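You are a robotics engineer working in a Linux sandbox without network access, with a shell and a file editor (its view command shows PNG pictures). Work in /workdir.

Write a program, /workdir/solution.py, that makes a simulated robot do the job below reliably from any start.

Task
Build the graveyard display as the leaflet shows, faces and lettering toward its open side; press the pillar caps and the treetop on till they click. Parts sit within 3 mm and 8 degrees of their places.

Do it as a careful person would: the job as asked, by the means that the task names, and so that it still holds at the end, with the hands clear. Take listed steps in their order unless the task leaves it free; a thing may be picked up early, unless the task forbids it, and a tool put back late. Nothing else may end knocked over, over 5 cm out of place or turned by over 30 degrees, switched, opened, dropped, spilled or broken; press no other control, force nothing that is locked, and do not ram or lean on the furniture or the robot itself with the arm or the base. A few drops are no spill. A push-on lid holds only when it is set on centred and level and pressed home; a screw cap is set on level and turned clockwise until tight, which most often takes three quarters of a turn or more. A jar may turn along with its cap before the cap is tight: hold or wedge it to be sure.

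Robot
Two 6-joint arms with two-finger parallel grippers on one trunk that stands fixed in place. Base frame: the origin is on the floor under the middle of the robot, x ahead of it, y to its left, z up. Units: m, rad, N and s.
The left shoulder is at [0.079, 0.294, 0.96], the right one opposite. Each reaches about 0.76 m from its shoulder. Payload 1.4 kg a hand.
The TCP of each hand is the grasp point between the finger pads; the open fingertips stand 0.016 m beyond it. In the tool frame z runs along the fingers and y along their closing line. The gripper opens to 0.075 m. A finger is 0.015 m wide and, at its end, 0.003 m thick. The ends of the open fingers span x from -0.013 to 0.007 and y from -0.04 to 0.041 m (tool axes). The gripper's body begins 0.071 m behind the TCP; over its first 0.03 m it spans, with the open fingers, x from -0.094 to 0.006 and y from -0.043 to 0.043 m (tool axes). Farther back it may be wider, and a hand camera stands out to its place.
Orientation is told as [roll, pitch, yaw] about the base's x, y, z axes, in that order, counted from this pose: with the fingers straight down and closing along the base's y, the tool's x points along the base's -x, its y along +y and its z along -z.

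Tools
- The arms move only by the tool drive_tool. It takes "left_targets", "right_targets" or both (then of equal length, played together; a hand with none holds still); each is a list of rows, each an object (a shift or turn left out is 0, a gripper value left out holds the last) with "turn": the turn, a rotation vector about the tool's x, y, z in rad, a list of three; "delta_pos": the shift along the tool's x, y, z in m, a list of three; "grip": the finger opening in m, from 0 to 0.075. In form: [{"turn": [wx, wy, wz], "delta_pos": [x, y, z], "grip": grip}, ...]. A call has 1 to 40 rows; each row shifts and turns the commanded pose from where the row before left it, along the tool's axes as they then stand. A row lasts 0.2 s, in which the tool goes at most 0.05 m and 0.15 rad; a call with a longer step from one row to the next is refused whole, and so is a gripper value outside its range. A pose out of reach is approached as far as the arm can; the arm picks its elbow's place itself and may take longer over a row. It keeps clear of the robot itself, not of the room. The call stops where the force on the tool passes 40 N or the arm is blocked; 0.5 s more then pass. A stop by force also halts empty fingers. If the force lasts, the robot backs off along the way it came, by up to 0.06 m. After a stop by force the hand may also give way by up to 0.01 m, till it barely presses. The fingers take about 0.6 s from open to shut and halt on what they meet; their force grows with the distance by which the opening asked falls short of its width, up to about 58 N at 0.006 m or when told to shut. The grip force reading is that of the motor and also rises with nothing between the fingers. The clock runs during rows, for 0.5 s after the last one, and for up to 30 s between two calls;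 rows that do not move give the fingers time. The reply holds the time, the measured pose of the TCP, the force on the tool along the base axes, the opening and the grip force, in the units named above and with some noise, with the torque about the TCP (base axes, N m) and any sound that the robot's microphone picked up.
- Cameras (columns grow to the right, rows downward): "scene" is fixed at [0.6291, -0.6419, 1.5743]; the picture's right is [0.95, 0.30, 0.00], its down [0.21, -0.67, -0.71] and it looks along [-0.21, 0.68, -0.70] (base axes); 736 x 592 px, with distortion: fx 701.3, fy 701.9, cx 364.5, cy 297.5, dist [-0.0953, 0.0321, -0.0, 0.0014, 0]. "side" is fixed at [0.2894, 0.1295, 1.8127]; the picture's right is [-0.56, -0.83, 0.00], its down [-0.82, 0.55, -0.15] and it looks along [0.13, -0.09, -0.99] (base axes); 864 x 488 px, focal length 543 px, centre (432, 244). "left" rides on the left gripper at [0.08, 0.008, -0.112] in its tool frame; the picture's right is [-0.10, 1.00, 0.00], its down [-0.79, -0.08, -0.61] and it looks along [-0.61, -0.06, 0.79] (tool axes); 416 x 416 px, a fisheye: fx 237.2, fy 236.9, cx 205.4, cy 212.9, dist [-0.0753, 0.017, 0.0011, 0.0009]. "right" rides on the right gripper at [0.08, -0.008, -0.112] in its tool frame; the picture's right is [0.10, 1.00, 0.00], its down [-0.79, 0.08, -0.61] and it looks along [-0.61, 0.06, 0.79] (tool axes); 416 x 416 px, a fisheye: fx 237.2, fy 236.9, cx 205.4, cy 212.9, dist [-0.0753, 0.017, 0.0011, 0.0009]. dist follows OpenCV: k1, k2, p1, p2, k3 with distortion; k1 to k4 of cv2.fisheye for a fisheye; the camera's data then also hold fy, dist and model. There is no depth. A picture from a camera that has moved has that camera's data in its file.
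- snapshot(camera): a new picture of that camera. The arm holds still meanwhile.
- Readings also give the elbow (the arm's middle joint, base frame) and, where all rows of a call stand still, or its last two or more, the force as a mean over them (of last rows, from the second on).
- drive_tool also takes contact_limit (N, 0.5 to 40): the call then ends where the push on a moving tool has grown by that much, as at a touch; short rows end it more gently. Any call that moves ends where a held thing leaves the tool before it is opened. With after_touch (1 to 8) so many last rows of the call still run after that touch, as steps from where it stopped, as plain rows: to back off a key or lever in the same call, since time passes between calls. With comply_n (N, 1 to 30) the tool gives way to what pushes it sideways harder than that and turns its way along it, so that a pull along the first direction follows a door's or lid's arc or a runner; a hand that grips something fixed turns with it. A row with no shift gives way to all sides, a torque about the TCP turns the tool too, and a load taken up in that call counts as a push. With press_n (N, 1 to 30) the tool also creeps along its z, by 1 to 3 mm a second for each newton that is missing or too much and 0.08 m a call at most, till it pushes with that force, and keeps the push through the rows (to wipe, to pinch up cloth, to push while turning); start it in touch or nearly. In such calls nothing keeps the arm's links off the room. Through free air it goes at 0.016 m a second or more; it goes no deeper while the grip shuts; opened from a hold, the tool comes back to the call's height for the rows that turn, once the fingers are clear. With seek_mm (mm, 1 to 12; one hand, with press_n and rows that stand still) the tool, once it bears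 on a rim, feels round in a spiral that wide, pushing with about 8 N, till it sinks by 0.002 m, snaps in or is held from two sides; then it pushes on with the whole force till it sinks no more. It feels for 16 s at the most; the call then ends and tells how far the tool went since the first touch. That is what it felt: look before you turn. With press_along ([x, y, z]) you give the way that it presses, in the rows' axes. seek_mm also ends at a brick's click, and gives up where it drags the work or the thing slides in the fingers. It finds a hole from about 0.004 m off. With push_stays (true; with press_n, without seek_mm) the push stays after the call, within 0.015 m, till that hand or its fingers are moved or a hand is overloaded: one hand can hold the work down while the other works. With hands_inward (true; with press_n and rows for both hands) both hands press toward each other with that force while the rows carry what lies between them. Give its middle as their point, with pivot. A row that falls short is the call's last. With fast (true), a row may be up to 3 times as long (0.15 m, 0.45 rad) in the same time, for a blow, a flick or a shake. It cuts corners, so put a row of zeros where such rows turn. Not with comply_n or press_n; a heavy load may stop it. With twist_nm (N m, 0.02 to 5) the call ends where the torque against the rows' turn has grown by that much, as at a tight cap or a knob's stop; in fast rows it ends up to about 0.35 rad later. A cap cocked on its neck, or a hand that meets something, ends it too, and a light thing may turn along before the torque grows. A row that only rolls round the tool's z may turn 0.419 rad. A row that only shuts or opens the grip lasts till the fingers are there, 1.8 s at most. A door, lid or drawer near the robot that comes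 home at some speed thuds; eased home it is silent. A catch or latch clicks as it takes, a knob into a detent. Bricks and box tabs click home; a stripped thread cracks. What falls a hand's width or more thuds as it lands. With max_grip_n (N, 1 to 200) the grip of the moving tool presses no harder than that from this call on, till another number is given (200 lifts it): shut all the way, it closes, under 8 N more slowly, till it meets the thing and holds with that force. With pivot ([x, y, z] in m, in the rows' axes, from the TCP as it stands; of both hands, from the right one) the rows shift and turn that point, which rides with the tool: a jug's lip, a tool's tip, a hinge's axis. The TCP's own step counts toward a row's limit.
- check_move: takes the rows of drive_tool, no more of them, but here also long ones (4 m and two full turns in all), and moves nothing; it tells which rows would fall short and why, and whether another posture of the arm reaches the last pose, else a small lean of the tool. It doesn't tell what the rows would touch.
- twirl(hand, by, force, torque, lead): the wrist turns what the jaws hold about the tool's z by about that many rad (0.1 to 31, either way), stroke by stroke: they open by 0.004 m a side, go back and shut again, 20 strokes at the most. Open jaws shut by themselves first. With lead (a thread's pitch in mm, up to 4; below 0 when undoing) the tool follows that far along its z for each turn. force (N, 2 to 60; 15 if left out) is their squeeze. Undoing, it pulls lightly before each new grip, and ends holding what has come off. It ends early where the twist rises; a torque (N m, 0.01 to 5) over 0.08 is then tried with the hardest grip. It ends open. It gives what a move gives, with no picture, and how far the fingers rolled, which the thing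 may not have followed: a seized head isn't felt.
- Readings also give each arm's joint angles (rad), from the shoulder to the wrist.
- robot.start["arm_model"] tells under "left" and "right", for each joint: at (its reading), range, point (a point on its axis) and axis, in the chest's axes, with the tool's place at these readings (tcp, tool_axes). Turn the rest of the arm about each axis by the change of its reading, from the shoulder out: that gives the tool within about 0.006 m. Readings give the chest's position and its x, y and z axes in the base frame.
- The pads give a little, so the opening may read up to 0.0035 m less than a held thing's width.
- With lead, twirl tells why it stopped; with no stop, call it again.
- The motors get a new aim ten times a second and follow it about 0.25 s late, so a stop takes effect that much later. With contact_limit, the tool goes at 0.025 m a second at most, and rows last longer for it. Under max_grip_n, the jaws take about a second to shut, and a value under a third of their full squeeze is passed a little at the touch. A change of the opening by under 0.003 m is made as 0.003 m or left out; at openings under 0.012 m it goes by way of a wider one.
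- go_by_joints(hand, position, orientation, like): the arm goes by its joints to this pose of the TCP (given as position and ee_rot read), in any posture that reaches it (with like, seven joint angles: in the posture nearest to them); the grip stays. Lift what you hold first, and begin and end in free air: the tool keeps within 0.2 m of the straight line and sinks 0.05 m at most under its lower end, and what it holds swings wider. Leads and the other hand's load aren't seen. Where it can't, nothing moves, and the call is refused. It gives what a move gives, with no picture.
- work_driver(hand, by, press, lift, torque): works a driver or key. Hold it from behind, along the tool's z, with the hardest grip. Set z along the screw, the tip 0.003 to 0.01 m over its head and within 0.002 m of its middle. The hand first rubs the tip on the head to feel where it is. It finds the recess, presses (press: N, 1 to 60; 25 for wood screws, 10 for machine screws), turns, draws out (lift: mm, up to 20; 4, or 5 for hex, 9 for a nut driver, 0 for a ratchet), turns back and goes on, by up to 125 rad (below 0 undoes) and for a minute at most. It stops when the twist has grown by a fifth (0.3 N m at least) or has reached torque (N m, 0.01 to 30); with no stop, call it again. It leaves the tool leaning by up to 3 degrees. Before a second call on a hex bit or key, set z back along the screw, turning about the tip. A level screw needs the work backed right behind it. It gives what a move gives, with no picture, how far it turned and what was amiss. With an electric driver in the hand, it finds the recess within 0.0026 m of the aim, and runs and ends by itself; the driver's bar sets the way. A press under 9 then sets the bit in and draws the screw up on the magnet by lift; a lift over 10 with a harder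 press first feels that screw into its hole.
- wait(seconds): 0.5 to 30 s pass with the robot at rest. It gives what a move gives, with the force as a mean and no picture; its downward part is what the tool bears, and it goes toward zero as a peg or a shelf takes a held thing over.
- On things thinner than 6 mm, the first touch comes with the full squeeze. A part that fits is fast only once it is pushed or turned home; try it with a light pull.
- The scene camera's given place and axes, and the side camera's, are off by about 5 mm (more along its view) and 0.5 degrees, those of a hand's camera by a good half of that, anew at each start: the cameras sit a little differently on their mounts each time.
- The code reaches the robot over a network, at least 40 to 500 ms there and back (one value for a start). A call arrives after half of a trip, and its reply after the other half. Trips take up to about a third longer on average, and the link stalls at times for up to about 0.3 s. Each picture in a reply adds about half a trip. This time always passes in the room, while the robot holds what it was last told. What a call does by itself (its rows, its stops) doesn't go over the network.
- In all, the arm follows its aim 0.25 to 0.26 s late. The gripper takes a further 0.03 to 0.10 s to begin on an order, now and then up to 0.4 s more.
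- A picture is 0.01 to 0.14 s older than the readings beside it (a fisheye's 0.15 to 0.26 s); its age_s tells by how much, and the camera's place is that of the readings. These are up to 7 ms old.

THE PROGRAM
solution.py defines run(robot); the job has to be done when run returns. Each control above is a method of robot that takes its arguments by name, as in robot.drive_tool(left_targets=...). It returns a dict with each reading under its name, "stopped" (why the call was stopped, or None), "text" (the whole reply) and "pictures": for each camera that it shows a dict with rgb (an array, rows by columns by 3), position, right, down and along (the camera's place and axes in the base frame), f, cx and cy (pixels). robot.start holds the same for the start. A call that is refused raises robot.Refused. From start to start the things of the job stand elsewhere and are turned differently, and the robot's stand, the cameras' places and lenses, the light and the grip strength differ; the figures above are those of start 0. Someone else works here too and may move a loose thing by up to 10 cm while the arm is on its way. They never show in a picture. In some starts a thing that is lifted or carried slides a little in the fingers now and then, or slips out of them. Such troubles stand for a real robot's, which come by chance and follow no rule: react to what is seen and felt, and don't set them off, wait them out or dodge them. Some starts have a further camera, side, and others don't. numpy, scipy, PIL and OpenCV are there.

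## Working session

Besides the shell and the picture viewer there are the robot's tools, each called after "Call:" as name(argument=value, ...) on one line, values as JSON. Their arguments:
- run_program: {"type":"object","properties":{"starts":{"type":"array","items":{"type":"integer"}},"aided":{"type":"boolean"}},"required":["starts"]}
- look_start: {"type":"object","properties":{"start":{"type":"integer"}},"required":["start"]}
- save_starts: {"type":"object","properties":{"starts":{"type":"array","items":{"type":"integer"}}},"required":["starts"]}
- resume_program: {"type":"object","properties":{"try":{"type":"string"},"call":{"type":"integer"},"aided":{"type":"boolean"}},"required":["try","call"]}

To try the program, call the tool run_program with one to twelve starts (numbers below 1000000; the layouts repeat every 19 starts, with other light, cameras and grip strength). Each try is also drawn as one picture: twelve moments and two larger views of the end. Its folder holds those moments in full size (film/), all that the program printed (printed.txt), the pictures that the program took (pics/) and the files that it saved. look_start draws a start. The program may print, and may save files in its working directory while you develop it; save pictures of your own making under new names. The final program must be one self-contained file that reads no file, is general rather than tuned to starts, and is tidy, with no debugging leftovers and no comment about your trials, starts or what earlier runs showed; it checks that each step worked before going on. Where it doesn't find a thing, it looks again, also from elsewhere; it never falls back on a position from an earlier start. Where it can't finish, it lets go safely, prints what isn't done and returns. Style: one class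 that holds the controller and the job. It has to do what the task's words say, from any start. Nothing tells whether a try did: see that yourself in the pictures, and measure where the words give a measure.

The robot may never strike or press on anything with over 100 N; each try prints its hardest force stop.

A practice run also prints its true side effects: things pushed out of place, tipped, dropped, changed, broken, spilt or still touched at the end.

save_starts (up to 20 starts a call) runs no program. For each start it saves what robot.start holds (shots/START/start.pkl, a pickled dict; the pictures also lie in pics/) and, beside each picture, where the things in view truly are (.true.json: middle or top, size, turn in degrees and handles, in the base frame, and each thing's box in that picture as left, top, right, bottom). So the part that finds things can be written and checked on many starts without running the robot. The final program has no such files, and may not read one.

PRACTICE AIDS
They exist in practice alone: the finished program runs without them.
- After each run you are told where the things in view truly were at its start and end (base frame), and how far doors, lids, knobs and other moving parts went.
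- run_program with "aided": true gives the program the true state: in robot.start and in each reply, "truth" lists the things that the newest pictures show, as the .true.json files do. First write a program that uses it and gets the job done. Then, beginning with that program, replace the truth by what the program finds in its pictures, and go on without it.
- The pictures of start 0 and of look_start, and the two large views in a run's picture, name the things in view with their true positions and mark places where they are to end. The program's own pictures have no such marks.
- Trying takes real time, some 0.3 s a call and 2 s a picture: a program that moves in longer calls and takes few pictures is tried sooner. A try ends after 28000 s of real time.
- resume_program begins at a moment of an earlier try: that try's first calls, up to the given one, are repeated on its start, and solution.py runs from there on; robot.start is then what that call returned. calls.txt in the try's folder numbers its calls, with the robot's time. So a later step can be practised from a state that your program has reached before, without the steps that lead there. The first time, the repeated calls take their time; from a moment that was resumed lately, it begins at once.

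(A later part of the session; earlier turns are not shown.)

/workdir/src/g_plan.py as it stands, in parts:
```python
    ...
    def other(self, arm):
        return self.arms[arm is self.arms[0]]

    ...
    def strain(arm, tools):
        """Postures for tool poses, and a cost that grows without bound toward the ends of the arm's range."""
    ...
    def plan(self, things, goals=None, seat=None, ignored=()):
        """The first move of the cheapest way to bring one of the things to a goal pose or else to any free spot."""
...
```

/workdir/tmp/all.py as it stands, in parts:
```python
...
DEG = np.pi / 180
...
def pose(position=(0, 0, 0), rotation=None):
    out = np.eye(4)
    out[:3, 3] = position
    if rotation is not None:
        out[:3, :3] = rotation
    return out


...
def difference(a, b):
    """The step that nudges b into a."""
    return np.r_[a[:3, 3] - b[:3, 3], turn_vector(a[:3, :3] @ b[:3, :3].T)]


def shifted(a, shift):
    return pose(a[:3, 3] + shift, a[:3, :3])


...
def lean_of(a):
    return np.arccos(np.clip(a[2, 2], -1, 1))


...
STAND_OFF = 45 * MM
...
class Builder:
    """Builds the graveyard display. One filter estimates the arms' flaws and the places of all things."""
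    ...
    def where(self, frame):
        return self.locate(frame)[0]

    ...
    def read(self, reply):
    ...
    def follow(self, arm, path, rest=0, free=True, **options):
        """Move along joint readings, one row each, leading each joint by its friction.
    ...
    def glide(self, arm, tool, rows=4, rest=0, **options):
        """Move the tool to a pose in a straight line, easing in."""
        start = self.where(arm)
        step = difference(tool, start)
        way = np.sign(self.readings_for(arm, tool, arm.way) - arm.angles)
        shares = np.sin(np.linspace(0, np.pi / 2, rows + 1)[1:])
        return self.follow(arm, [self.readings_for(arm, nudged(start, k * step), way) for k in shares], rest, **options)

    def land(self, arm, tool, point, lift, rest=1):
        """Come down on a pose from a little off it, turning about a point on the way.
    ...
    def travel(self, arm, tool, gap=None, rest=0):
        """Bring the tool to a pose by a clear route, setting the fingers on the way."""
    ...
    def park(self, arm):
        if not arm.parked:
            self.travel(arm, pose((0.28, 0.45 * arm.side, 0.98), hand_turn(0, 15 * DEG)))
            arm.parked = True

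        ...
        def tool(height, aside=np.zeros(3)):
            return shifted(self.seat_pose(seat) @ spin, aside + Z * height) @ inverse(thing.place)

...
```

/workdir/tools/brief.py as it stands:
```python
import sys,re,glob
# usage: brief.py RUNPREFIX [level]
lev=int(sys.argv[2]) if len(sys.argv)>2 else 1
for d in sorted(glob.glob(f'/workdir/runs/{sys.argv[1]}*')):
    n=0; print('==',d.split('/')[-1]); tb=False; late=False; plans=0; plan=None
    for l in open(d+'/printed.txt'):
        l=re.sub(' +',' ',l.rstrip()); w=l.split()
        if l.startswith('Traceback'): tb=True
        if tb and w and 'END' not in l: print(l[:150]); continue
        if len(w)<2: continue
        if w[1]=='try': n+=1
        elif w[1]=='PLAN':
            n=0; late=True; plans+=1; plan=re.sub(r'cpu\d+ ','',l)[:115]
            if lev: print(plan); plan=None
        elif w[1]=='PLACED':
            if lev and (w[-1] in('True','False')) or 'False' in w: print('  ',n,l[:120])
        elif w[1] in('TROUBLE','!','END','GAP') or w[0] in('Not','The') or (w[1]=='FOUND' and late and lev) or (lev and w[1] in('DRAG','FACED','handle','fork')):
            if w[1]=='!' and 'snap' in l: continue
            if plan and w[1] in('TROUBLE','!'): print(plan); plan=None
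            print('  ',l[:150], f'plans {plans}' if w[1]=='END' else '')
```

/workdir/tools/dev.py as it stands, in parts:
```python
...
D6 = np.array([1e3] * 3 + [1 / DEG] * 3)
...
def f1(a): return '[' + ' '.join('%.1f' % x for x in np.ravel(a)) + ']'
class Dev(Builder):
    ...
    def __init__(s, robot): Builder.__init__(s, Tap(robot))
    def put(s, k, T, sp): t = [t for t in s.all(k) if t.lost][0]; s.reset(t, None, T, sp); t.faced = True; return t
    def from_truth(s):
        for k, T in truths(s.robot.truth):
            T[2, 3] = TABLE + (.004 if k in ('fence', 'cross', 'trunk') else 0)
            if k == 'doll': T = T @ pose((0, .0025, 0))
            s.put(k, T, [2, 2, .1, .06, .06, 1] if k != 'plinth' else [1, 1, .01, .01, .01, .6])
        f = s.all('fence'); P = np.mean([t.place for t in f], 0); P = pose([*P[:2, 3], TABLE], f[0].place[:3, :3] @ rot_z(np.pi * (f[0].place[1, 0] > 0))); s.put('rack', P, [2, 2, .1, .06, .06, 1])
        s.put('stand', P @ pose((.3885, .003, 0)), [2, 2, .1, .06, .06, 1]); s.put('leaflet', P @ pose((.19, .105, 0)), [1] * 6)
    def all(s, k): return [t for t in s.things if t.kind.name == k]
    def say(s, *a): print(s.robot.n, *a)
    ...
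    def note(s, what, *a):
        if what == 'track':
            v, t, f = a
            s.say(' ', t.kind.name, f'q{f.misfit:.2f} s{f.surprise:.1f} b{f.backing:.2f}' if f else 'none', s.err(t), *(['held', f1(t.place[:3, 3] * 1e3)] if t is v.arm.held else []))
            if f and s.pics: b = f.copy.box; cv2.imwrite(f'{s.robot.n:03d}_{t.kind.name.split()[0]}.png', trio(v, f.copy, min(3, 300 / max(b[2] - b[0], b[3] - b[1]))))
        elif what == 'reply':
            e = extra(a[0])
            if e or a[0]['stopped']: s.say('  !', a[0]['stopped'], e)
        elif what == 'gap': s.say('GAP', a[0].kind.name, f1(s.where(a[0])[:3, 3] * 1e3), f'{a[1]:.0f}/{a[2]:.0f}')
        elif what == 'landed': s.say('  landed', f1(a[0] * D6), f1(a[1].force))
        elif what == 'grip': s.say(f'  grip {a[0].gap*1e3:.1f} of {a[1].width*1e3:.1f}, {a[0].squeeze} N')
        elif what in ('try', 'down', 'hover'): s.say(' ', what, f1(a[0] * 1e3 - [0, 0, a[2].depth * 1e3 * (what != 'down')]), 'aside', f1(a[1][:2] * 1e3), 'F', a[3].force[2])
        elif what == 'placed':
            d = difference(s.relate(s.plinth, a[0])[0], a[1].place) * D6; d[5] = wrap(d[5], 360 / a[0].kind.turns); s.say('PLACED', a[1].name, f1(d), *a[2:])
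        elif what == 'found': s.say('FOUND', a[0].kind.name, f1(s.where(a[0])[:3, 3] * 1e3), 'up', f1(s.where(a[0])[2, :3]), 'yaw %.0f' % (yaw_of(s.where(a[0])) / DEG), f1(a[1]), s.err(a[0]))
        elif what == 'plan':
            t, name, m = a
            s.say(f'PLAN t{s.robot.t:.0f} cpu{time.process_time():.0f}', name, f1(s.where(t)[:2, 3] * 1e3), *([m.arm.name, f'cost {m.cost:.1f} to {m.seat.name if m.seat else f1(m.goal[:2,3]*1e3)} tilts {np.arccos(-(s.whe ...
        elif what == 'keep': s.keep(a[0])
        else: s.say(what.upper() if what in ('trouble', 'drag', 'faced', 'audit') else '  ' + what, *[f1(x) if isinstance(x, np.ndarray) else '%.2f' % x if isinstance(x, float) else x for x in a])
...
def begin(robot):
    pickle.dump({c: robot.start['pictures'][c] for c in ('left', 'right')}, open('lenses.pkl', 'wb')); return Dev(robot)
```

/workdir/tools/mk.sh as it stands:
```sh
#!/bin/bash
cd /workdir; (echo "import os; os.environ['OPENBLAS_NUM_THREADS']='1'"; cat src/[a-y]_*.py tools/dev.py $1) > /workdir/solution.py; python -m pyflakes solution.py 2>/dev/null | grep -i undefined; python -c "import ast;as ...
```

```bash
cd /workdir; python tools/brief.py 035 | uniq -c -f1 | sed 's/^ *1 //' | cut -c1-135
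```

```text
== 035_start0
   36 DRAG [-135.2 -35.0 0.0] 62.67 2.50 ['treetop'] 
36 PLAN t112 aside treetop [396.3 79.5] left cost 1.4 to [445.9 248.4] tilts 6 6 w17 z6 lean False
   53 DRAG [-135.1 -35.1 0.0] 62.59 1.80 [] 
   53 TROUBLE the plinth cannot be brought within reach 
   55 DRAG [-135.1 -35.1 0.0] 62.59 1.80 [] 
   55 TROUBLE the plinth cannot be brought within reach 
   55 DRAG [-135.1 -35.1 0.0] 62.59 1.80 [] 
   55 TROUBLE the plinth cannot be brought within reach 
   55 DRAG [-135.1 -35.1 0.0] 62.59 1.80 [] 
   55 TROUBLE the plinth cannot be brought within reach 
   55 DRAG [-135.1 -35.1 0.0] 62.59 1.80 [] 
   55 TROUBLE the plinth cannot be brought within reach 
   55 DRAG [-135.1 -35.1 0.0] 62.59 1.80 [] 
   55 TROUBLE the plinth cannot be brought within reach 
   55 DRAG [-135.1 -35.1 0.0] 62.59 1.80 [] 
   55 TROUBLE the plinth cannot be brought within reach 
   55 DRAG [-135.1 -35.1 0.0] 62.59 1.80 [] 
   55 TROUBLE the plinth cannot be brought within reach 
   55 DRAG [-135.1 -35.1 0.0] 62.59 1.80 [] 
   55 TROUBLE the plinth cannot be brought within reach 
   55 DRAG [-135.1 -35.1 0.0] 62.59 1.80 [] 
   55 TROUBLE the plinth cannot be brought within reach 
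   55 DRAG [-135.1 -35.1 0.0] 62.59 1.80 [] 
   55 TROUBLE the plinth cannot be brought within reach 
   55 DRAG [-135.1 -35.1 0.0] 62.59 1.80 [] 
   55 TROUBLE the plinth cannot be brought within reach 
   55 DRAG [-135.1 -35.1 0.0] 62.59 1.80 [] 
   55 TROUBLE the plinth cannot be brought within reach 
   55 DRAG [-135.1 -35.1 0.0] 62.59 1.80 [] 
   55 TROUBLE the plinth cannot be brought within reach 
   55 DRAG [-135.1 -35.1 0.0] 62.59 1.80 [] 
   55 TROUBLE the plinth cannot be brought within reach 
   55 DRAG [-135.1 -35.1 0.0] 62.59 1.80 [] 
   55 TROUBLE the plinth cannot be brought within reach 
   55 DRAG [-135.1 -35.1 0.0] 62.59 1.80 [] 
   55 TROUBLE the plinth cannot be brought within reach 
   55 DRAG [-135.1 -35.1 0.0] 62.59 1.80 [] 
   55 TROUBLE the plinth cannot be brought within reach 
   55 DRAG [-135.1 -35.1 0.0] 62.59 1.80 [] 
   55 TROUBLE the plinth cannot be brought within reach 
   55 DRAG [-135.1 -35.1 0.0] 62.59 1.80 [] 
   55 TROUBLE the plinth cannot be brought within reach 
   55 DRAG [-135.1 -35.1 0.0] 62.59 1.80 [] 
   55 TROUBLE the plinth cannot be brought within reach 
   55 DRAG [-135.1 -35.1 0.0] 62.59 1.80 [] 
   55 TROUBLE the plinth cannot be brought within reach 
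   55 DRAG [-135.1 -35.1 0.0] 62.59 1.80 [] 
   55 TROUBLE the plinth cannot be brought within reach 
   55 DRAG [-135.1 -35.1 0.0] 62.59 1.80 [] 
   55 TROUBLE the plinth cannot be brought within reach 
   55 DRAG [-135.1 -35.1 0.0] 62.59 1.80 [] 
   55 TROUBLE the plinth cannot be brought within reach 
   Not done: yellow pumpkin, orange pumpkin, mound, cross, headstone, doll, ghost, trunk, back left pillar, back right pillar, front le
   56 END t 164.9 cpu 26 mem 301 plans 1
== 035_start1
   36 TROUBLE no way to move the yellow pumpkin 
36 PLAN t118 yellow pumpkin [502.4 -254.6] right cost 0.4 to [424.1 -171.8] tilts 0 0 w14 z40 lean False
49 PLAN t151 yellow pumpkin [638.5 -283.2] right cost 6.4 to [399.7 148.6] tilts 40 40 w23 z8 lean False
63 PLAN t183 yellow pumpkin [401.6 148.5] left cost 2.8 to yellow pumpkin tilts 10 10 w23 z8 lean False
   1 87 PLACED yellow pumpkin [0.1 -0.2 0.1 0.2 -0.3 0.8] True
87 PLAN t230 orange pumpkin [356.5 -203.3] right cost 0.9 to orange pumpkin tilts 0 0 w30 z11 lean False
   1 112 PLACED orange pumpkin [-0.1 -0.1 0.1 -0.2 -0.1 0.3] True
112 PLAN t282 mound [278.4 -81.1] left cost 7.7 to [381.7 279.1] tilts 10 10 w24 z18 lean False
126 PLAN t318 mound [379.7 276.7] left cost 5.4 to mound tilts 0 0 w32 z18 lean False
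   1 148 PLACED mound [0.2 0.0 0.1 -0.4 0.8 -0.5] True
148 PLAN t361 cross [502.8 -199.9] right cost 0.8 to cross tilts 20 20 w28 z42 lean False
   1 168 PLACED cross [0.1 0.1 0.1 0.1 0.3 -0.4] True
   170 FACED headstone 144.93 
170 PLAN t406 headstone [571.0 -140.5] right cost 1.3 to headstone tilts 30 30 w10 z42 lean False
   1 193 PLACED headstone [-0.1 -0.0 0.1 0.3 -0.7 -0.2] True
193 PLAN t454 doll [301.8 -218.9] right cost 0.6 to doll tilts nan 0 w22 z16 lean False
   1 216 PLACED doll [0.1 -0.1 0.0 0.3 0.3 -0.7] True
   218 FACED ghost 52.43 
218 PLAN t503 ghost [394.7 -109.2] left cost 1.0 to ghost tilts 10 10 w22 z20 lean False
   229 TROUBLE the fingers do not get to the ghost 
229 PLAN t532 ghost [395.7 -108.2] left cost 1.0 to ghost tilts 10 10 w22 z20 lean False
   1 249 PLACED ghost [0.2 0.1 -0.0 -0.4 0.4 -1.7] True
249 PLAN t569 trunk [421.3 -171.0] right cost 1.0 to trunk tilts 30 30 w14 z54 lean False
   1 273 PLACED trunk [0.1 -0.0 -0.1 -0.1 0.3 0.3] True
283 PLAN t652 back left pillar [346.5 214.2] left cost 0.8 to back left pillar tilts 20 20 w18 z49 lean False
   1 303 PLACED back left pillar [0.1 -0.1 -0.0 0.0 -0.0 0.4] True
303 PLAN t695 back right pillar [292.2 187.8] right cost 1.3 to back right pillar tilts 30 30 w18 z49 lean False
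   1 330 PLACED back right pillar [0.1 0.1 0.1 -0.3 0.1 0.5] True
330 PLAN t751 front left pillar [287.8 257.2] left cost 0.6 to front left pillar tilts 10 10 w18 z49 lean False
   1 357 PLACED front left pillar [-0.2 -0.2 -0.0 0.3 -0.3 -0.6] True
357 PLAN t803 front right pillar [572.4 236.4] left cost 0.8 to front right pillar tilts 20 20 w18 z49 lean False
   1 376 PLACED front right pillar [0.1 0.0 0.0 0.2 0.1 0.7] True
376 PLAN t839 back fence [467.1 197.2] left cost 1.5 to back fence tilts 30 30 w4 z32 lean False
   443 TROUBLE the fence does not go in 
443 PLAN t964 back fence [526.4 12.4] left cost 1.2 to back fence tilts 30 30 w4 z32 lean False
   489 TROUBLE the fence does not go in 
489 PLAN t1046 aside fence [514.2 15.5] left cost 0.7 to slot 1 tilts 30 30 w4 z32 lean False
   490 TROUBLE the arm did not get through 
491 PLAN t1056 back fence [472.0 193.3] left cost 1.0 to back fence tilts 31 30 w4 z32 lean False
   493 TROUBLE there is no room for the hand 
493 PLAN t1061 aside fence [516.6 17.1] left cost 0.7 to slot 1 tilts 31 30 w4 z32 lean False
   494 TROUBLE the arm did not get through 
495 PLAN t1071 back fence [467.2 195.6] left cost 1.0 to back fence tilts 30 30 w4 z32 lean False
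   496 TROUBLE the arm did not get through 
496 PLAN t1077 aside fence [515.8 19.9] left cost 0.7 to slot 1 tilts 30 30 w4 z32 lean False
   498 TROUBLE there is no room for the hand 
499 PLAN t1087 back fence [463.3 194.6] left cost 1.0 to back fence tilts 32 30 w4 z32 lean False
   501 TROUBLE there is no room for the hand 
501 PLAN t1093 aside fence [517.9 18.9] left cost 0.7 to slot 1 tilts 31 30 w4 z32 lean False
   501 TROUBLE no clear route 
501 PLAN t1093 back fence [517.9 18.9] left cost 0.9 to back fence tilts 31 30 w4 z32 lean False
   503 TROUBLE there is no room for the hand 
504 PLAN t1100 aside fence [517.5 19.0] left cost 0.7 to slot 1 tilts 31 30 w4 z32 lean False
   505 TROUBLE the arm did not get through 
506 PLAN t1110 back fence [465.4 197.2] left cost 0.9 to back fence tilts 29 30 w4 z32 lean False
   508 TROUBLE the pillar is not where it was 
509 PLAN t1117 aside fence [506.5 22.7] left cost 0.7 to slot 1 tilts 29 30 w4 z32 lean False
   510 TROUBLE the arm did not get through 
511 PLAN t1126 aside fence [462.5 184.4] left cost 0.7 to slot 1 tilts 32 30 w4 z32 lean False
   513 TROUBLE there is no room for the hand 
514 PLAN t1131 aside fence [468.5 201.4] left cost 0.7 to slot 1 tilts 30 30 w4 z32 lean False
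   516 TROUBLE there is no room for the hand 
517 PLAN t1135 aside fence [466.6 201.8] left cost 0.7 to slot 1 tilts 30 30 w4 z32 lean False
   519 TROUBLE there is no room for the hand 
520 PLAN t1140 aside fence [466.9 202.9] left cost 0.7 to slot 1 tilts 30 30 w4 z32 lean False
   522 TROUBLE there is no room for the hand 
523 PLAN t1144 aside fence [468.7 202.8] left cost 0.7 to slot 1 tilts 30 30 w4 z32 lean False
   525 TROUBLE there is no room for the hand 
526 PLAN t1149 aside fence [467.1 201.5] left cost 0.7 to slot 1 tilts 36 30 w4 z32 lean False
   527 ! stopped in row 1 (left hand): the held thing left the tool; the commanded pose is now the measured one ['stopped in row 1 (lef
   527 TROUBLE a part slipped out of the fingers 
   534 FOUND pillar [502.2 -52.7 744.0] up [0.0 0.0 1.0] yaw -95 [3288.9 4651.4 4320.7] err[-1.1 -0.6 0.1] 
   534 FOUND fence [449.4 208.7 742.0] up [0.0 1.0 0.0] yaw -89 [820.4 909.8 849.4] err[6.1 1.2 0.0] 
534 PLAN t1173 back fence [505.1 196.7] left cost 1.3 to back fence tilts 20 20 w4 z38 lean False
   546 TROUBLE the pillar is not where it was 
546 PLAN t1201 aside fence [510.9 17.2] left cost 0.5 to slot 1 tilts 20 20 w4 z38 lean False
   2 562 PLACED slot 1 [-178.0 49.8 -0.1 1.0 -0.9 4.2] True
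   569 FOUND pillar [514.3 82.9 744.0] up [0.0 0.0 1.0] yaw -95 [1552.5 3686.0 2724.3] err[0.8 -0.3 0.1] 
569 PLAN t1254 back fence [543.6 196.1] left cost 1.3 to back fence tilts 30 30 w4 z32 lean False
   1 588 PLACED back fence [0.1 0.2 -0.4 2.1 -0.5 -1.5] True
588 PLAN t1288 left fence [467.4 197.3] left cost 1.1 to left fence tilts 1 0 w4 z38 lean False
   1 607 PLACED left fence [0.2 -0.3 -0.3 0.4 0.5 -0.3] True
      3    607 TROUBLE no way to move the fence 
   Not done: right fence, back left cap, back right cap, front left cap, front right cap, treetop. 
   609 END t 1329.2 cpu 97 mem 621 plans 39
== 035_start2
36 PLAN t113 yellow pumpkin [307.8 67.3] left cost 1.7 to yellow pumpkin tilts nan 0 w23 z8 lean False
   9 95 PLACED yellow pumpkin [-0.0 -0.1 0.0 -0.1 -0.4 0.3] True
95 PLAN t216 orange pumpkin [302.7 178.6] left cost 1.0 to orange pumpkin tilts 0 0 w30 z11 lean False
   1 118 PLACED orange pumpkin [-0.2 -0.3 0.0 -0.3 -1.0 0.0] True
118 PLAN t256 mound [308.0 15.0] left cost 4.2 to mound tilts 0 0 w32 z18 lean False
   1 139 PLACED mound [-0.0 -0.0 -0.0 0.7 0.5 -1.1] True
139 PLAN t290 cross [502.4 -83.4] left cost 1.4 to cross tilts 40 40 w28 z42 lean False
   149 TROUBLE the fingers do not get to the cross 
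149 PLAN t310 cross [502.6 -82.5] left cost 1.5 to cross tilts 39 40 w28 z42 lean False
   159 TROUBLE the fingers do not get to the cross 
159 PLAN t324 cross [502.2 -83.3] left cost 1.6 to cross tilts 39 40 w28 z42 lean False
   169 TROUBLE the fingers do not get to the cross 
169 PLAN t338 cross [503.2 -82.9] left cost 1.6 to cross tilts 38 40 w28 z42 lean False
   179 TROUBLE the fingers do not get to the cross 
179 PLAN t353 cross [504.4 -81.6] left cost 1.6 to cross tilts 38 40 w28 z42 lean False
   189 TROUBLE the fingers do not get to the cross 
189 PLAN t367 cross [504.2 -82.9] left cost 1.8 to cross tilts 47 50 w28 z42 lean False
   199 TROUBLE the fingers do not get to the cross 
199 PLAN t383 cross [504.2 -83.3] left cost 1.5 to cross tilts 36 40 w28 z42 lean False
   209 TROUBLE the fingers do not get to the cross 
209 PLAN t397 cross [505.1 -83.4] left cost 1.8 to cross tilts 36 40 w28 z42 lean False
   219 TROUBLE the fingers do not get to the cross 
219 PLAN t411 cross [505.2 -84.2] left cost 3.3 to cross tilts 46 50 w28 z41 lean False
   229 TROUBLE the fingers do not get to the cross 
229 PLAN t426 cross [505.1 -83.8] left cost 2.8 to cross tilts 56 60 w28 z42 lean False
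   239 TROUBLE the fingers do not get to the cross 
239 PLAN t441 cross [504.9 -84.1] left cost 2.4 to cross tilts 36 40 w28 z42 lean False
   249 TROUBLE the fingers do not get to the cross 
249 PLAN t457 cross [505.8 -83.8] left cost 2.1 to cross tilts 36 40 w28 z42 lean False
   259 TROUBLE the fingers do not get to the cross 
259 PLAN t471 cross [505.9 -83.6] left cost 2.1 to cross tilts 36 40 w28 z42 lean False
   269 TROUBLE the fingers do not get to the cross 
269 PLAN t485 cross [506.1 -83.7] left cost 2.5 to cross tilts 36 40 w28 z42 lean False
   279 TROUBLE the fingers do not get to the cross 
279 PLAN t499 cross [510.7 -84.1] left cost 2.5 to cross tilts 38 30 w8 z41 lean False
   281 TROUBLE there is no room for the hand 
282 PLAN t507 cross [499.4 -94.7] left cost 2.0 to cross tilts 42 40 w28 z42 lean False
   3 313 PLACED cross [0.3 0.1 0.2 -0.4 0.7 -0.3] True
   315 FACED headstone -29.06 
     10    315 TROUBLE no way to move the headstone 
   Not done: headstone, doll, ghost, trunk, back left pillar, back right pillar, front left pillar, front right pillar, back fence, lef
   318 END t 584.6 cpu 51 mem 255 plans 19
```

```bash
cd /workdir && cat > tools/lines.sh <<'E'
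#!/bin/bash
# lines.sh RUN from to
awk -v a=$2 -v b=$3 'NF>1 && $1+0>=a && $1+0<=b' /workdir/runs/$1/printed.txt | sed 's/  */ /g' | cut -c1-${4:-130}
E
chmod +x tools/lines.sh; python - <<'E'
s=open('/workdir/tools/brief.py').read()
s=s.replace("for d in sorted","""_p=print; seen={}
def print(*a):
    k=re.sub(r'[-\\d. ]+','',' '.join(map(str,a)))
    if a[0]=='==': seen.clear()
    seen[k]=seen.get(k,0)+1
    if seen[k]<=3: _p(*a, *(['(more of these hidden)'] if seen[k]==3 else []))
for d in sorted""",1)
open('/workdir/tools/brief.py','w').write(s)
E
tools/lines.sh 035_start2 37 160; tools/lines.sh 035_start1 219 240
```

```text
38 yellow pumpkin q0.21 s0.9 b0.84 err[0.1 -1.1 0.0]
40 landed [-2.0 1.4 -1.2 0.3 -0.0 -0.3] [0.5 0.0 1.6]
42 landed [-2.8 4.0 -1.1 0.5 0.3 0.2] [-1.0 0.1 1.9]
44 landed [-1.8 2.0 -1.9 0.3 0.1 -0.0] [-0.2 -0.5 4.5]
45 grip 22.0 of 23.0, 54.3 N
47 yellow pumpkin q0.26 s0.4 b0.60 err[-0.0 -3.3 0.3] held [-1.9 0.0 16.5]
49 yellow pumpkin q0.35 s0.6 b0.27 err[-1.7 -0.4 -0.5] held [-1.7 0.0 16.6]
49 plinth q0.10 s1.9 b0.85 
51 hover [-0.3 -0.1 6.7] aside [0.0 0.0] F 0.31
52 yellow pumpkin q0.40 s0.9 b0.28 err[-0.6 -0.4 -0.1] held [-1.6 0.1 16.5]
52 plinth q0.10 s1.2 b0.85 
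54 hover [-0.3 -0.2 1.0] aside [0.0 0.0] F 0.1
55 try [-0.5 -1.9 -6.7] aside [0.0 0.0] F 0.2
56 down [-0.6 -2.3 3.8] aside [0.0 0.0] F 5.7
59 hover [-0.1 -0.6 1.5] aside [0.2 0.0] F 0.7
60 try [-1.1 -2.0 -6.4] aside [0.2 0.0] F 0.2
61 down [-1.2 -2.8 3.9] aside [0.2 0.0] F 4.8
64 hover [0.1 0.1 2.2] aside [0.2 0.2] F 1.0
65 try [1.0 -1.8 0.4] aside [0.2 0.2] F 4.1
68 hover [1.3 -0.1 2.0] aside [0.2 0.5] F 0.9
69 try [1.7 -0.7 1.1] aside [0.2 0.5] F 6.1
71 hover [1.1 0.9 2.3] aside [0.0 0.8] F 1.7
72 try [1.1 0.7 1.6] aside [0.0 0.8] F 7.7
75 hover [-1.4 0.7 6.1] aside [-0.5 0.5] F 0.37
76 yellow pumpkin q0.45 s2.1 b0.36 err[-4.8 -2.4 2.3] held [-1.6 0.1 16.4]
76 plinth q0.09 s1.1 b0.86 
78 hover [-1.5 0.1 0.7] aside [0.0 0.8] F -0.5
79 try [-1.3 -1.7 -1.2] aside [0.0 0.8] F 5.1
82 hover [0.5 0.7 0.8] aside [0.0 1.0] F 1.5
83 try [0.4 0.8 -1.1] aside [0.0 1.0] F 5.5
86 hover [-0.6 0.6 2.1] aside [-0.5 1.0] F 1.0
87 try [-1.7 -0.1 -0.6] aside [-0.5 1.0] F 4.7
90 hover [-0.2 -1.1 1.3] aside [0.0 -1.0] F 0.8
91 try [0.8 -2.4 -7.0] aside [0.0 -1.0] F 1.4
92 down [0.8 -2.3 1.0] aside [0.0 -1.0] F 4.3
95 plinth q0.09 s1.8 b0.87 
95 yellow pumpkin q0.25 s0.9 b0.85 err[0.2 -0.8 0.0]
95 PLACED yellow pumpkin [-0.0 -0.1 0.0 -0.1 -0.4 0.3] True
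95 PLAN t216 cpu23 orange pumpkin [302.7 178.6] left cost 1.0 to orange pumpkin tilts 0 0 w30 z11 lean False
97 orange pumpkin q0.30 s0.3 b0.84 err[-0.7 -2.4 -0.5]
99 landed [-1.5 1.0 -1.7 0.2 0.4 0.1] [0.0 0.0 0.4]
101 landed [-1.5 -1.5 -2.1 -0.2 0.3 -0.3] [0.1 -0.1 0.8]
103 landed [-2.3 1.7 -0.8 0.2 0.1 0.1] [-0.7 -0.3 1.4]
104 grip 29.2 of 30.0, 53.7 N
106 orange pumpkin q0.46 s1.6 b0.38 err[-1.8 -2.5 -0.1] held [-2.8 0.0 20.3]
108 orange pumpkin q0.39 s1.0 b0.45 err[-0.3 -2.6 0.3] held [-3.8 0.1 20.0]
108 plinth q0.07 s3.5 b0.87 
110 hover [-0.1 -1.1 6.1] aside [0.0 0.0] F 0.15
111 orange pumpkin q0.37 s0.8 b0.43 err[1.5 1.2 -0.3] held [-4.1 0.1 20.1]
111 plinth q0.07 s3.9 b0.87 
113 hover [0.3 0.3 1.7] aside [0.0 0.0] F 0.1
114 try [-0.3 0.1 -6.7] aside [0.0 0.0] F 0.6
115 down [-0.6 -0.3 -0.4] aside [0.0 0.0] F 3.2
118 plinth q0.08 s2.3 b0.88 
118 orange pumpkin q0.40 s1.9 b0.79 err[0.8 -2.0 -0.5]
118 PLACED orange pumpkin [-0.2 -0.3 0.0 -0.3 -1.0 0.0] True
118 PLAN t256 cpu26 mound [308.0 15.0] left cost 4.2 to mound tilts 0 0 w32 z18 lean False
120 mound q0.21 s0.7 b0.72 err[1.9 -4.2 0.2]
122 landed [-2.4 1.9 -1.0 0.3 0.2 0.0] [-0.3 1.0 0.6]
124 landed [-0.4 0.6 1.0 -0.0 0.0 0.1] [0.8 -0.7 1.0]
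125 grip 31.0 of 32.0, 54.0 N
127 mound q0.26 s1.1 b0.49 err[2.3 -3.9 -0.1] held [-1.6 -0.0 29.5]
129 mound q0.22 s0.9 b0.31 err[0.2 -0.5 -1.1] held [-1.4 0.1 29.5]
129 plinth q0.09 s1.5 b0.79 
131 hover [0.2 -0.3 8.9] aside [0.0 0.0] F -0.27
132 mound q0.18 s0.9 b0.28 err[0.2 -2.2 -1.1] held [-1.3 0.1 29.6]
132 plinth q0.10 s1.7 b0.75 
134 hover [0.2 -1.7 0.5] aside [0.0 0.0] F -0.7
135 try [-0.4 -1.8 -7.2] aside [0.0 0.0] F 0.9
136 down [-0.3 -1.8 -0.7] aside [0.0 0.0] F 2.8
139 plinth q0.10 s1.7 b0.76 
139 mound q0.24 s1.3 b0.49 err[1.0 -0.0 0.2]
139 PLACED mound [-0.0 -0.0 -0.0 0.7 0.5 -1.1] True
139 PLAN t290 cpu27 cross [502.4 -83.4] left cost 1.4 to cross tilts 40 40 w28 z42 lean False
141 cross q0.11 s2.3 b0.54 err[3.6 -0.9 -0.3]
143 landed [1.8 -2.2 3.0 -0.5 -0.0 -0.2] [-0.9 1.9 -0.4]
145 landed [1.6 -3.7 4.4 -0.8 -0.2 -0.2] [-2.1 1.2 0.6]
147 landed [1.4 -3.8 3.6 -0.4 -0.1 -0.2] [-1.4 1.3 0.3]
149 TROUBLE the fingers do not get to the cross
149 PLAN t310 cpu28 cross [502.6 -82.5] left cost 1.5 to cross tilts 39 40 w28 z42 lean False
151 cross q0.11 s2.3 b0.64 err[4.1 0.4 -0.1]
153 landed [-1.8 -5.5 15.7 -0.5 -0.4 -0.4] [-6.1 2.9 3.9]
155 landed [-3.7 -5.4 14.0 -0.1 0.3 -0.6] [-4.4 2.8 4.4]
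157 landed [3.0 -5.5 7.6 -0.9 -0.3 -0.1] [-2.4 1.2 0.7]
159 TROUBLE the fingers do not get to the cross
159 PLAN t324 cpu28 cross [502.2 -83.3] left cost 1.6 to cross tilts 39 40 w28 z42 lean False
221 ghost q0.05 s3.2 b0.88 err[-1.6 -0.2 -0.5]
223 landed [-2.9 4.4 -9.2 1.0 0.5 -0.4] [0.7 -1.6 0.6]
225 landed [-1.2 1.6 -3.5 0.3 0.2 -0.1] [0.4 -0.6 0.9]
227 landed [-4.3 6.2 -5.7 1.3 0.8 0.0] [-1.2 2.7 -0.6]
229 TROUBLE the fingers do not get to the ghost
229 PLAN t532 cpu46 ghost [395.7 -108.2] left cost 1.0 to ghost tilts 10 10 w22 z20 lean False
231 ghost q0.24 s2.0 b0.29 err[3.4 -7.3 -0.5]
233 landed [-1.2 0.7 -0.9 0.2 0.1 -0.1] [0.9 0.0 0.4]
234 grip 20.7 of 22.0, 54.8 N
236 ghost q0.19 s1.2 b0.82 err[0.2 1.8 -2.1] held [-3.4 0.0 29.1]
239 ghost q0.27 s1.4 b0.74 err[0.6 -1.5 -1.1] held [-4.0 0.1 28.9]
239 plinth q0.13 s2.0 b0.63 
```

```bash
cd /workdir; sed -n 218,232p runs/035_start1/calls.txt | cut -c1-200
```

```text
218 503.4 s snapshot
219 510.3 s drive_tool
220 519.0 s drive_tool
221 519.2 s snapshot
222 520.5 s drive_tool
223 522.5 s drive_tool
224 523.6 s drive_tool
225 525.7 s drive_tool
226 526.7 s drive_tool
227 528.8 s drive_tool
228 530.0 s drive_tool
229 531.7 s drive_tool
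230 533.8 s drive_tool
231 533.9 s snapshot
232 535.1 s drive_tool
```

```bash
cd /workdir && python - <<'E'
s=open('tools/dev.py').read()
s=s.replace("    def put(s, k, T, sp)","""    def follow(s, arm, path, rest=0, free=True, **o):
        a0, c0 = arm.angles.copy(), arm.command.copy(); s.sent = []
        r = Builder.follow(s, arm, path, rest, free, **o)
        with open('moves.pkl', 'ab') as f: pickle.dump(dict(n=s.robot.n, side=arm.side, a0=a0, c0=c0, path=np.array(path), sent=np.array(s.sent), a1=arm.angles.copy(), c1=arm.command.copy(), rest=rest, free=free, stopped=r['stopped'], force=arm.force, held=bool(arm.held)), f)
        s.sent = []
        return r
    def send(s, arm, commands, grip=None, **o): s.sent = getattr(s, 'sent', []) + list(commands); return Builder.send(s, arm, commands, grip, **o)
    def put(s, k, T, sp)""",1)
s=s.replace("tilts {np.arccos(-(s.where(t) @ m.grasp)[2,2])/DEG:.0f} {np.arccos(-m.tool[2,2])/DEG:.0f}","tilts {180-lean_of(s.where(t) @ m.grasp)/DEG:.0f} {180-lean_of(m.tool)/DEG:.0f}")
s=s.replace("name, f1(s.where(t)[:2, 3] * 1e3), *(","name + ('' if t.kind.name in name else ':' + t.kind.name), f1(s.where(t)[:2, 3] * 1e3), *(")
open('tools/dev.py','w').write(s)
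E
cat > tmp/e21.py <<'E'
def run(robot):
    import traceback
    s=begin(robot); s.pics=False
    try:
        s.from_truth()
        for a in s.arms: s.park(a)
        for name in ('ghost','pillar','orange pumpkin','cross','mound','yellow pumpkin','trunk','doll'):
            t=s.all(name)[0]; m=s.plan([t])
            if not m: continue
            arm=m.arm; s.park(s.other(arm)); tool=shifted(s.where(t)@m.grasp,Z*.09); back=-tool[:3,2]
            if not np.isfinite(s.strain(arm,tool[None])[1][0]): continue
            s.travel(arm,tool@pose(-Z*STAND_OFF),m.opening,3); s.say(name,arm.name,'travel',f1(difference(s.where(arm),tool@pose(-Z*STAND_OFF))*D6))
            for k in range(3):
                s.land(arm,tool,tool[:3,3],back*.025); s.say('  land',f1(difference(s.where(arm),tool)*D6))
            for k in range(3):
                s.glide(arm, tool @ pose(-Z * 0.55 * STAND_OFF), 2); s.glide(arm, tool, 6, 1, free=False); s.say('  plain',f1(difference(s.where(arm),tool)*D6))
    except Exception: print(traceback.format_exc())
    print('\n'*3000)
E
tools/mk.sh tmp/e21.py
```

```text
(no output)
```

Call:
run_program(starts=[1,2,4,12], aided=true)

```text
start 1: the program ran to its end; ended at 236 s after 110 calls; force stops 0; side effects: none; picture: runs/036_start1/film.png
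truly, at the start (base frame, m): display plinth middle [0.456, 0.021, 0.753], turned -91.0 degrees; stone pillar middle [0.563, 0.245, 0.772], turned 86.0 degrees; stone pillar middle [0.279, 0.262, 0.772], turned -115.0 degrees; stone pillar middle [0.284, 0.193, 0.772], turned 37.0 degrees; stone pillar middle [0.339, 0.22, 0.772], turned 169.0 degrees; fence panel middle [0.535, 0.205, 0.766], turned -90.0 degrees; fence panel middle [0.497, 0.205, 0.766], turned -90.0 degrees; fence panel middle [0.459, 0.205, 0.766], turned -90.0 degrees; headstone middle [0.567, -0.131, 0.767], turned 146.0 degrees; stone cross middle [0.5, -0.191, 0.773], turned -90.0 degrees; tree trunk middle [0.5, -0.245, 0.78], turned -90.0 degrees; moss mound middle [0.275, -0.075, 0.753], turned -167.0 degrees; orange model pumpkin middle [0.354, -0.195, 0.755], turned -104.0 degrees; yellow model pumpkin middle [0.636, -0.271, 0.752], turned 127.0 degrees; model ghost middle [0.391, -0.1, 0.76], turned 51.0 degrees; tiny doll middle [0.3, -0.212, 0.762], turned 9.0 degrees
truly, at the end (base frame, m): display plinth middle [0.456, 0.021, 0.753], turned -91.0 degrees; stone pillar middle [0.563, 0.245, 0.772], turned 86.0 degrees; stone pillar middle [0.279, 0.262, 0.772], turned -115.0 degrees; stone pillar middle [0.284, 0.193, 0.772], turned 37.0 degrees; stone pillar middle [0.339, 0.22, 0.772], turned 169.0 degrees; fence panel middle [0.535, 0.205, 0.766], turned -90.0 degrees; fence panel middle [0.497, 0.205, 0.766], turned -90.0 degrees; fence panel middle [0.459, 0.205, 0.766], turned -90.0 degrees; headstone middle [0.567, -0.131, 0.767], turned 146.0 degrees; stone cross middle [0.5, -0.191, 0.773], turned -90.0 degrees; tree trunk middle [0.5, -0.245, 0.78], turned -90.0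 degrees; moss mound middle [0.275, -0.075, 0.753], turned -167.0 degrees; orange model pumpkin middle [0.354, -0.195, 0.755], turned -104.0 degrees; yellow model pumpkin middle [0.636, -0.271, 0.752], turned 127.0 degrees; model ghost middle [0.391, -0.1, 0.76], turned 51.0 degrees; tiny doll middle [0.3, -0.212, 0.762], turned 9.0 degrees

start 2: the program ran to its end; ended at 255 s after 125 calls; force stops 0; side effects: none; picture: runs/036_start2/film.png
truly, at the start (base frame, m): display plinth middle [0.498, 0.115, 0.753], turned -92.0 degrees; stone pillar middle [0.278, 0.394, 0.772], turned 77.0 degrees; stone pillar middle [0.293, 0.256, 0.772], turned 135.0 degrees; stone pillar middle [0.368, 0.201, 0.772], turned -70.0 degrees; stone pillar middle [0.356, 0.293, 0.772], turned 171.0 degrees; fence panel middle [0.535, 0.305, 0.766], turned -90.0 degrees; fence panel middle [0.497, 0.305, 0.766], turned -90.0 degrees; fence panel middle [0.459, 0.305, 0.766], turned -90.0 degrees; headstone middle [0.546, -0.015, 0.745], turned -30.0 degrees; stone cross middle [0.5, -0.091, 0.773], turned -90.0 degrees; tree trunk middle [0.5, -0.145, 0.78], turned -90.0 degrees; moss mound middle [0.307, 0.011, 0.753], turned -82.0 degrees; orange model pumpkin middle [0.304, 0.173, 0.755], turned -43.0 degrees; yellow model pumpkin middle [0.308, 0.062, 0.752], turned -43.0 degrees; model ghost middle [0.361, 0.032, 0.76], turned 139.0 degrees; tiny doll middle [0.287, -0.097, 0.762], turned 135.0 degrees
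truly, at the end (base frame, m): display plinth middle [0.498, 0.115, 0.753], turned -92.0 degrees; stone pillar middle [0.278, 0.394, 0.772], turned 77.0 degrees; stone pillar middle [0.293, 0.256, 0.772], turned 135.0 degrees; stone pillar middle [0.368, 0.201, 0.772], turned -70.0 degrees; stone pillar middle [0.356, 0.293, 0.772], turned 171.0 degrees; fence panel middle [0.535, 0.305, 0.766], turned -90.0 degrees; fence panel middle [0.497, 0.305, 0.766], turned -90.0 degrees; fence panel middle [0.459, 0.305, 0.766], turned -90.0 degrees; headstone middle [0.546, -0.015, 0.745], turned -30.0 degrees; stone cross middle [0.5, -0.091, 0.773], turned -90.0 degrees; tree trunk middle [0.5, -0.145, 0.78], turned -90.0 degrees; moss mound middle [0.307, 0.011, 0.753], turned -82.0 degrees; orange model pumpkin middle [0.304, 0.173, 0.755], turned -43.0 degrees; yellow model pumpkin middle [0.308, 0.062, 0.752], turned -43.0 degrees; model ghost middle [0.361, 0.032, 0.76], turned 139.0 degrees; tiny doll middle [0.287, -0.097, 0.762], turned 135.0 degrees

start 4: the program ran to its end; ended at 262 s after 126 calls; force stops 0; side effects: none; picture: runs/036_start4/film.png
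truly, at the start (base frame, m): display plinth middle [0.52, 0.167, 0.753], turned -92.0 degrees; stone pillar middle [0.385, 0.191, 0.772], turned 154.0 degrees; stone pillar middle [0.327, 0.304, 0.772], turned -155.0 degrees; stone pillar middle [0.44, 0.357, 0.772], turned -11.0 degrees; stone pillar middle [0.617, 0.284, 0.772], turned -142.0 degrees; fence panel middle [0.585, 0.355, 0.766], turned -90.0 degrees; fence panel middle [0.547, 0.355, 0.766], turned -90.0 degrees; fence panel middle [0.509, 0.355, 0.766], turned -90.0 degrees; headstone middle [0.495, 0.009, 0.767], turned 91.0 degrees; stone cross middle [0.55, -0.041, 0.773], turned -90.0 degrees; tree trunk middle [0.55, -0.095, 0.78], turned -90.0 degrees; moss mound middle [0.433, -0.12, 0.753], turned -119.0 degrees; orange model pumpkin middle [0.369, -0.081, 0.755], turned 141.0 degrees; yellow model pumpkin middle [0.345, -0.002, 0.752], turned -145.0 degrees; model ghost middle [0.351, 0.15, 0.76], turned -175.0 degrees; tiny doll middle [0.591, 0.04, 0.762], turned -76.0 degrees
truly, at the end (base frame, m): display plinth middle [0.52, 0.167, 0.753], turned -92.0 degrees; stone pillar middle [0.385, 0.191, 0.772], turned 154.0 degrees; stone pillar middle [0.327, 0.304, 0.772], turned -155.0 degrees; stone pillar middle [0.44, 0.357, 0.772], turned -11.0 degrees; stone pillar middle [0.617, 0.284, 0.772], turned -142.0 degrees; fence panel middle [0.585, 0.355, 0.766], turned -90.0 degrees; fence panel middle [0.547, 0.355, 0.766], turned -90.0 degrees; fence panel middle [0.509, 0.355, 0.766], turned -90.0 degrees; headstone middle [0.495, 0.009, 0.767], turned 91.0 degrees; stone cross middle [0.55, -0.041, 0.773], turned -90.0 degrees; tree trunk middle [0.55, -0.095, 0.78], turned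 -90.0 degrees; moss mound middle [0.433, -0.12, 0.753], turned -119.0 degrees; orange model pumpkin middle [0.369, -0.081, 0.755], turned 141.0 degrees; yellow model pumpkin middle [0.345, -0.002, 0.752], turned -145.0 degrees; model ghost middle [0.351, 0.15, 0.76], turned -175.0 degrees; tiny doll middle [0.591, 0.04, 0.762], turned -76.0 degrees

start 12: the program ran to its end; ended at 269 s after 125 calls; force stops 0; side effects: none; picture: runs/036_start12/film.png
truly, at the start (base frame, m): display plinth middle [0.452, 0.124, 0.753], turned -89.0 degrees; stone pillar middle [0.404, 0.416, 0.772], turned 75.0 degrees; stone pillar middle [0.309, 0.263, 0.772], turned -4.0 degrees; stone pillar middle [0.606, 0.354, 0.772], turned -170.0 degrees; stone pillar middle [0.35, 0.243, 0.772], turned 163.0 degrees; fence panel middle [0.535, 0.305, 0.766], turned -90.0 degrees; fence panel middle [0.497, 0.305, 0.766], turned -90.0 degrees; fence panel middle [0.459, 0.305, 0.766], turned -90.0 degrees; headstone middle [0.521, -0.247, 0.767], turned 119.0 degrees; stone cross middle [0.5, -0.091, 0.773], turned -90.0 degrees; tree trunk middle [0.5, -0.145, 0.78], turned -90.0 degrees; moss mound middle [0.573, 0.123, 0.753], turned -12.0 degrees; orange model pumpkin middle [0.377, -0.045, 0.755], turned 12.0 degrees; yellow model pumpkin middle [0.571, 0.043, 0.752], turned -152.0 degrees; model ghost middle [0.304, -0.001, 0.76], turned -12.0 degrees; tiny doll middle [0.314, 0.182, 0.762], turned -76.0 degrees
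truly, at the end (base frame, m): display plinth middle [0.452, 0.124, 0.753], turned -89.0 degrees; stone pillar middle [0.404, 0.416, 0.772], turned 75.0 degrees; stone pillar middle [0.309, 0.263, 0.772], turned -4.0 degrees; stone pillar middle [0.606, 0.354, 0.772], turned -170.0 degrees; stone pillar middle [0.35, 0.243, 0.772], turned 163.0 degrees; fence panel middle [0.535, 0.305, 0.766], turned -90.0 degrees; fence panel middle [0.497, 0.305, 0.766], turned -90.0 degrees; fence panel middle [0.459, 0.305, 0.766], turned -90.0 degrees; headstone middle [0.521, -0.247, 0.767], turned 119.0 degrees; stone cross middle [0.5, -0.091, 0.773], turned -90.0 degrees; tree trunk middle [0.5, -0.145, 0.78], turned -90.0 degrees; moss mound middle [0.573, 0.123, 0.753], turned -12.0 degrees; orange model pumpkin middle [0.377, -0.045, 0.755], turned 12.0 degrees; yellow model pumpkin middle [0.571, 0.043, 0.752], turned -152.0 degrees; model ghost middle [0.304, -0.001, 0.76], turned -12.0 degrees; tiny doll middle [0.314, 0.182, 0.762], turned -76.0 degrees
```

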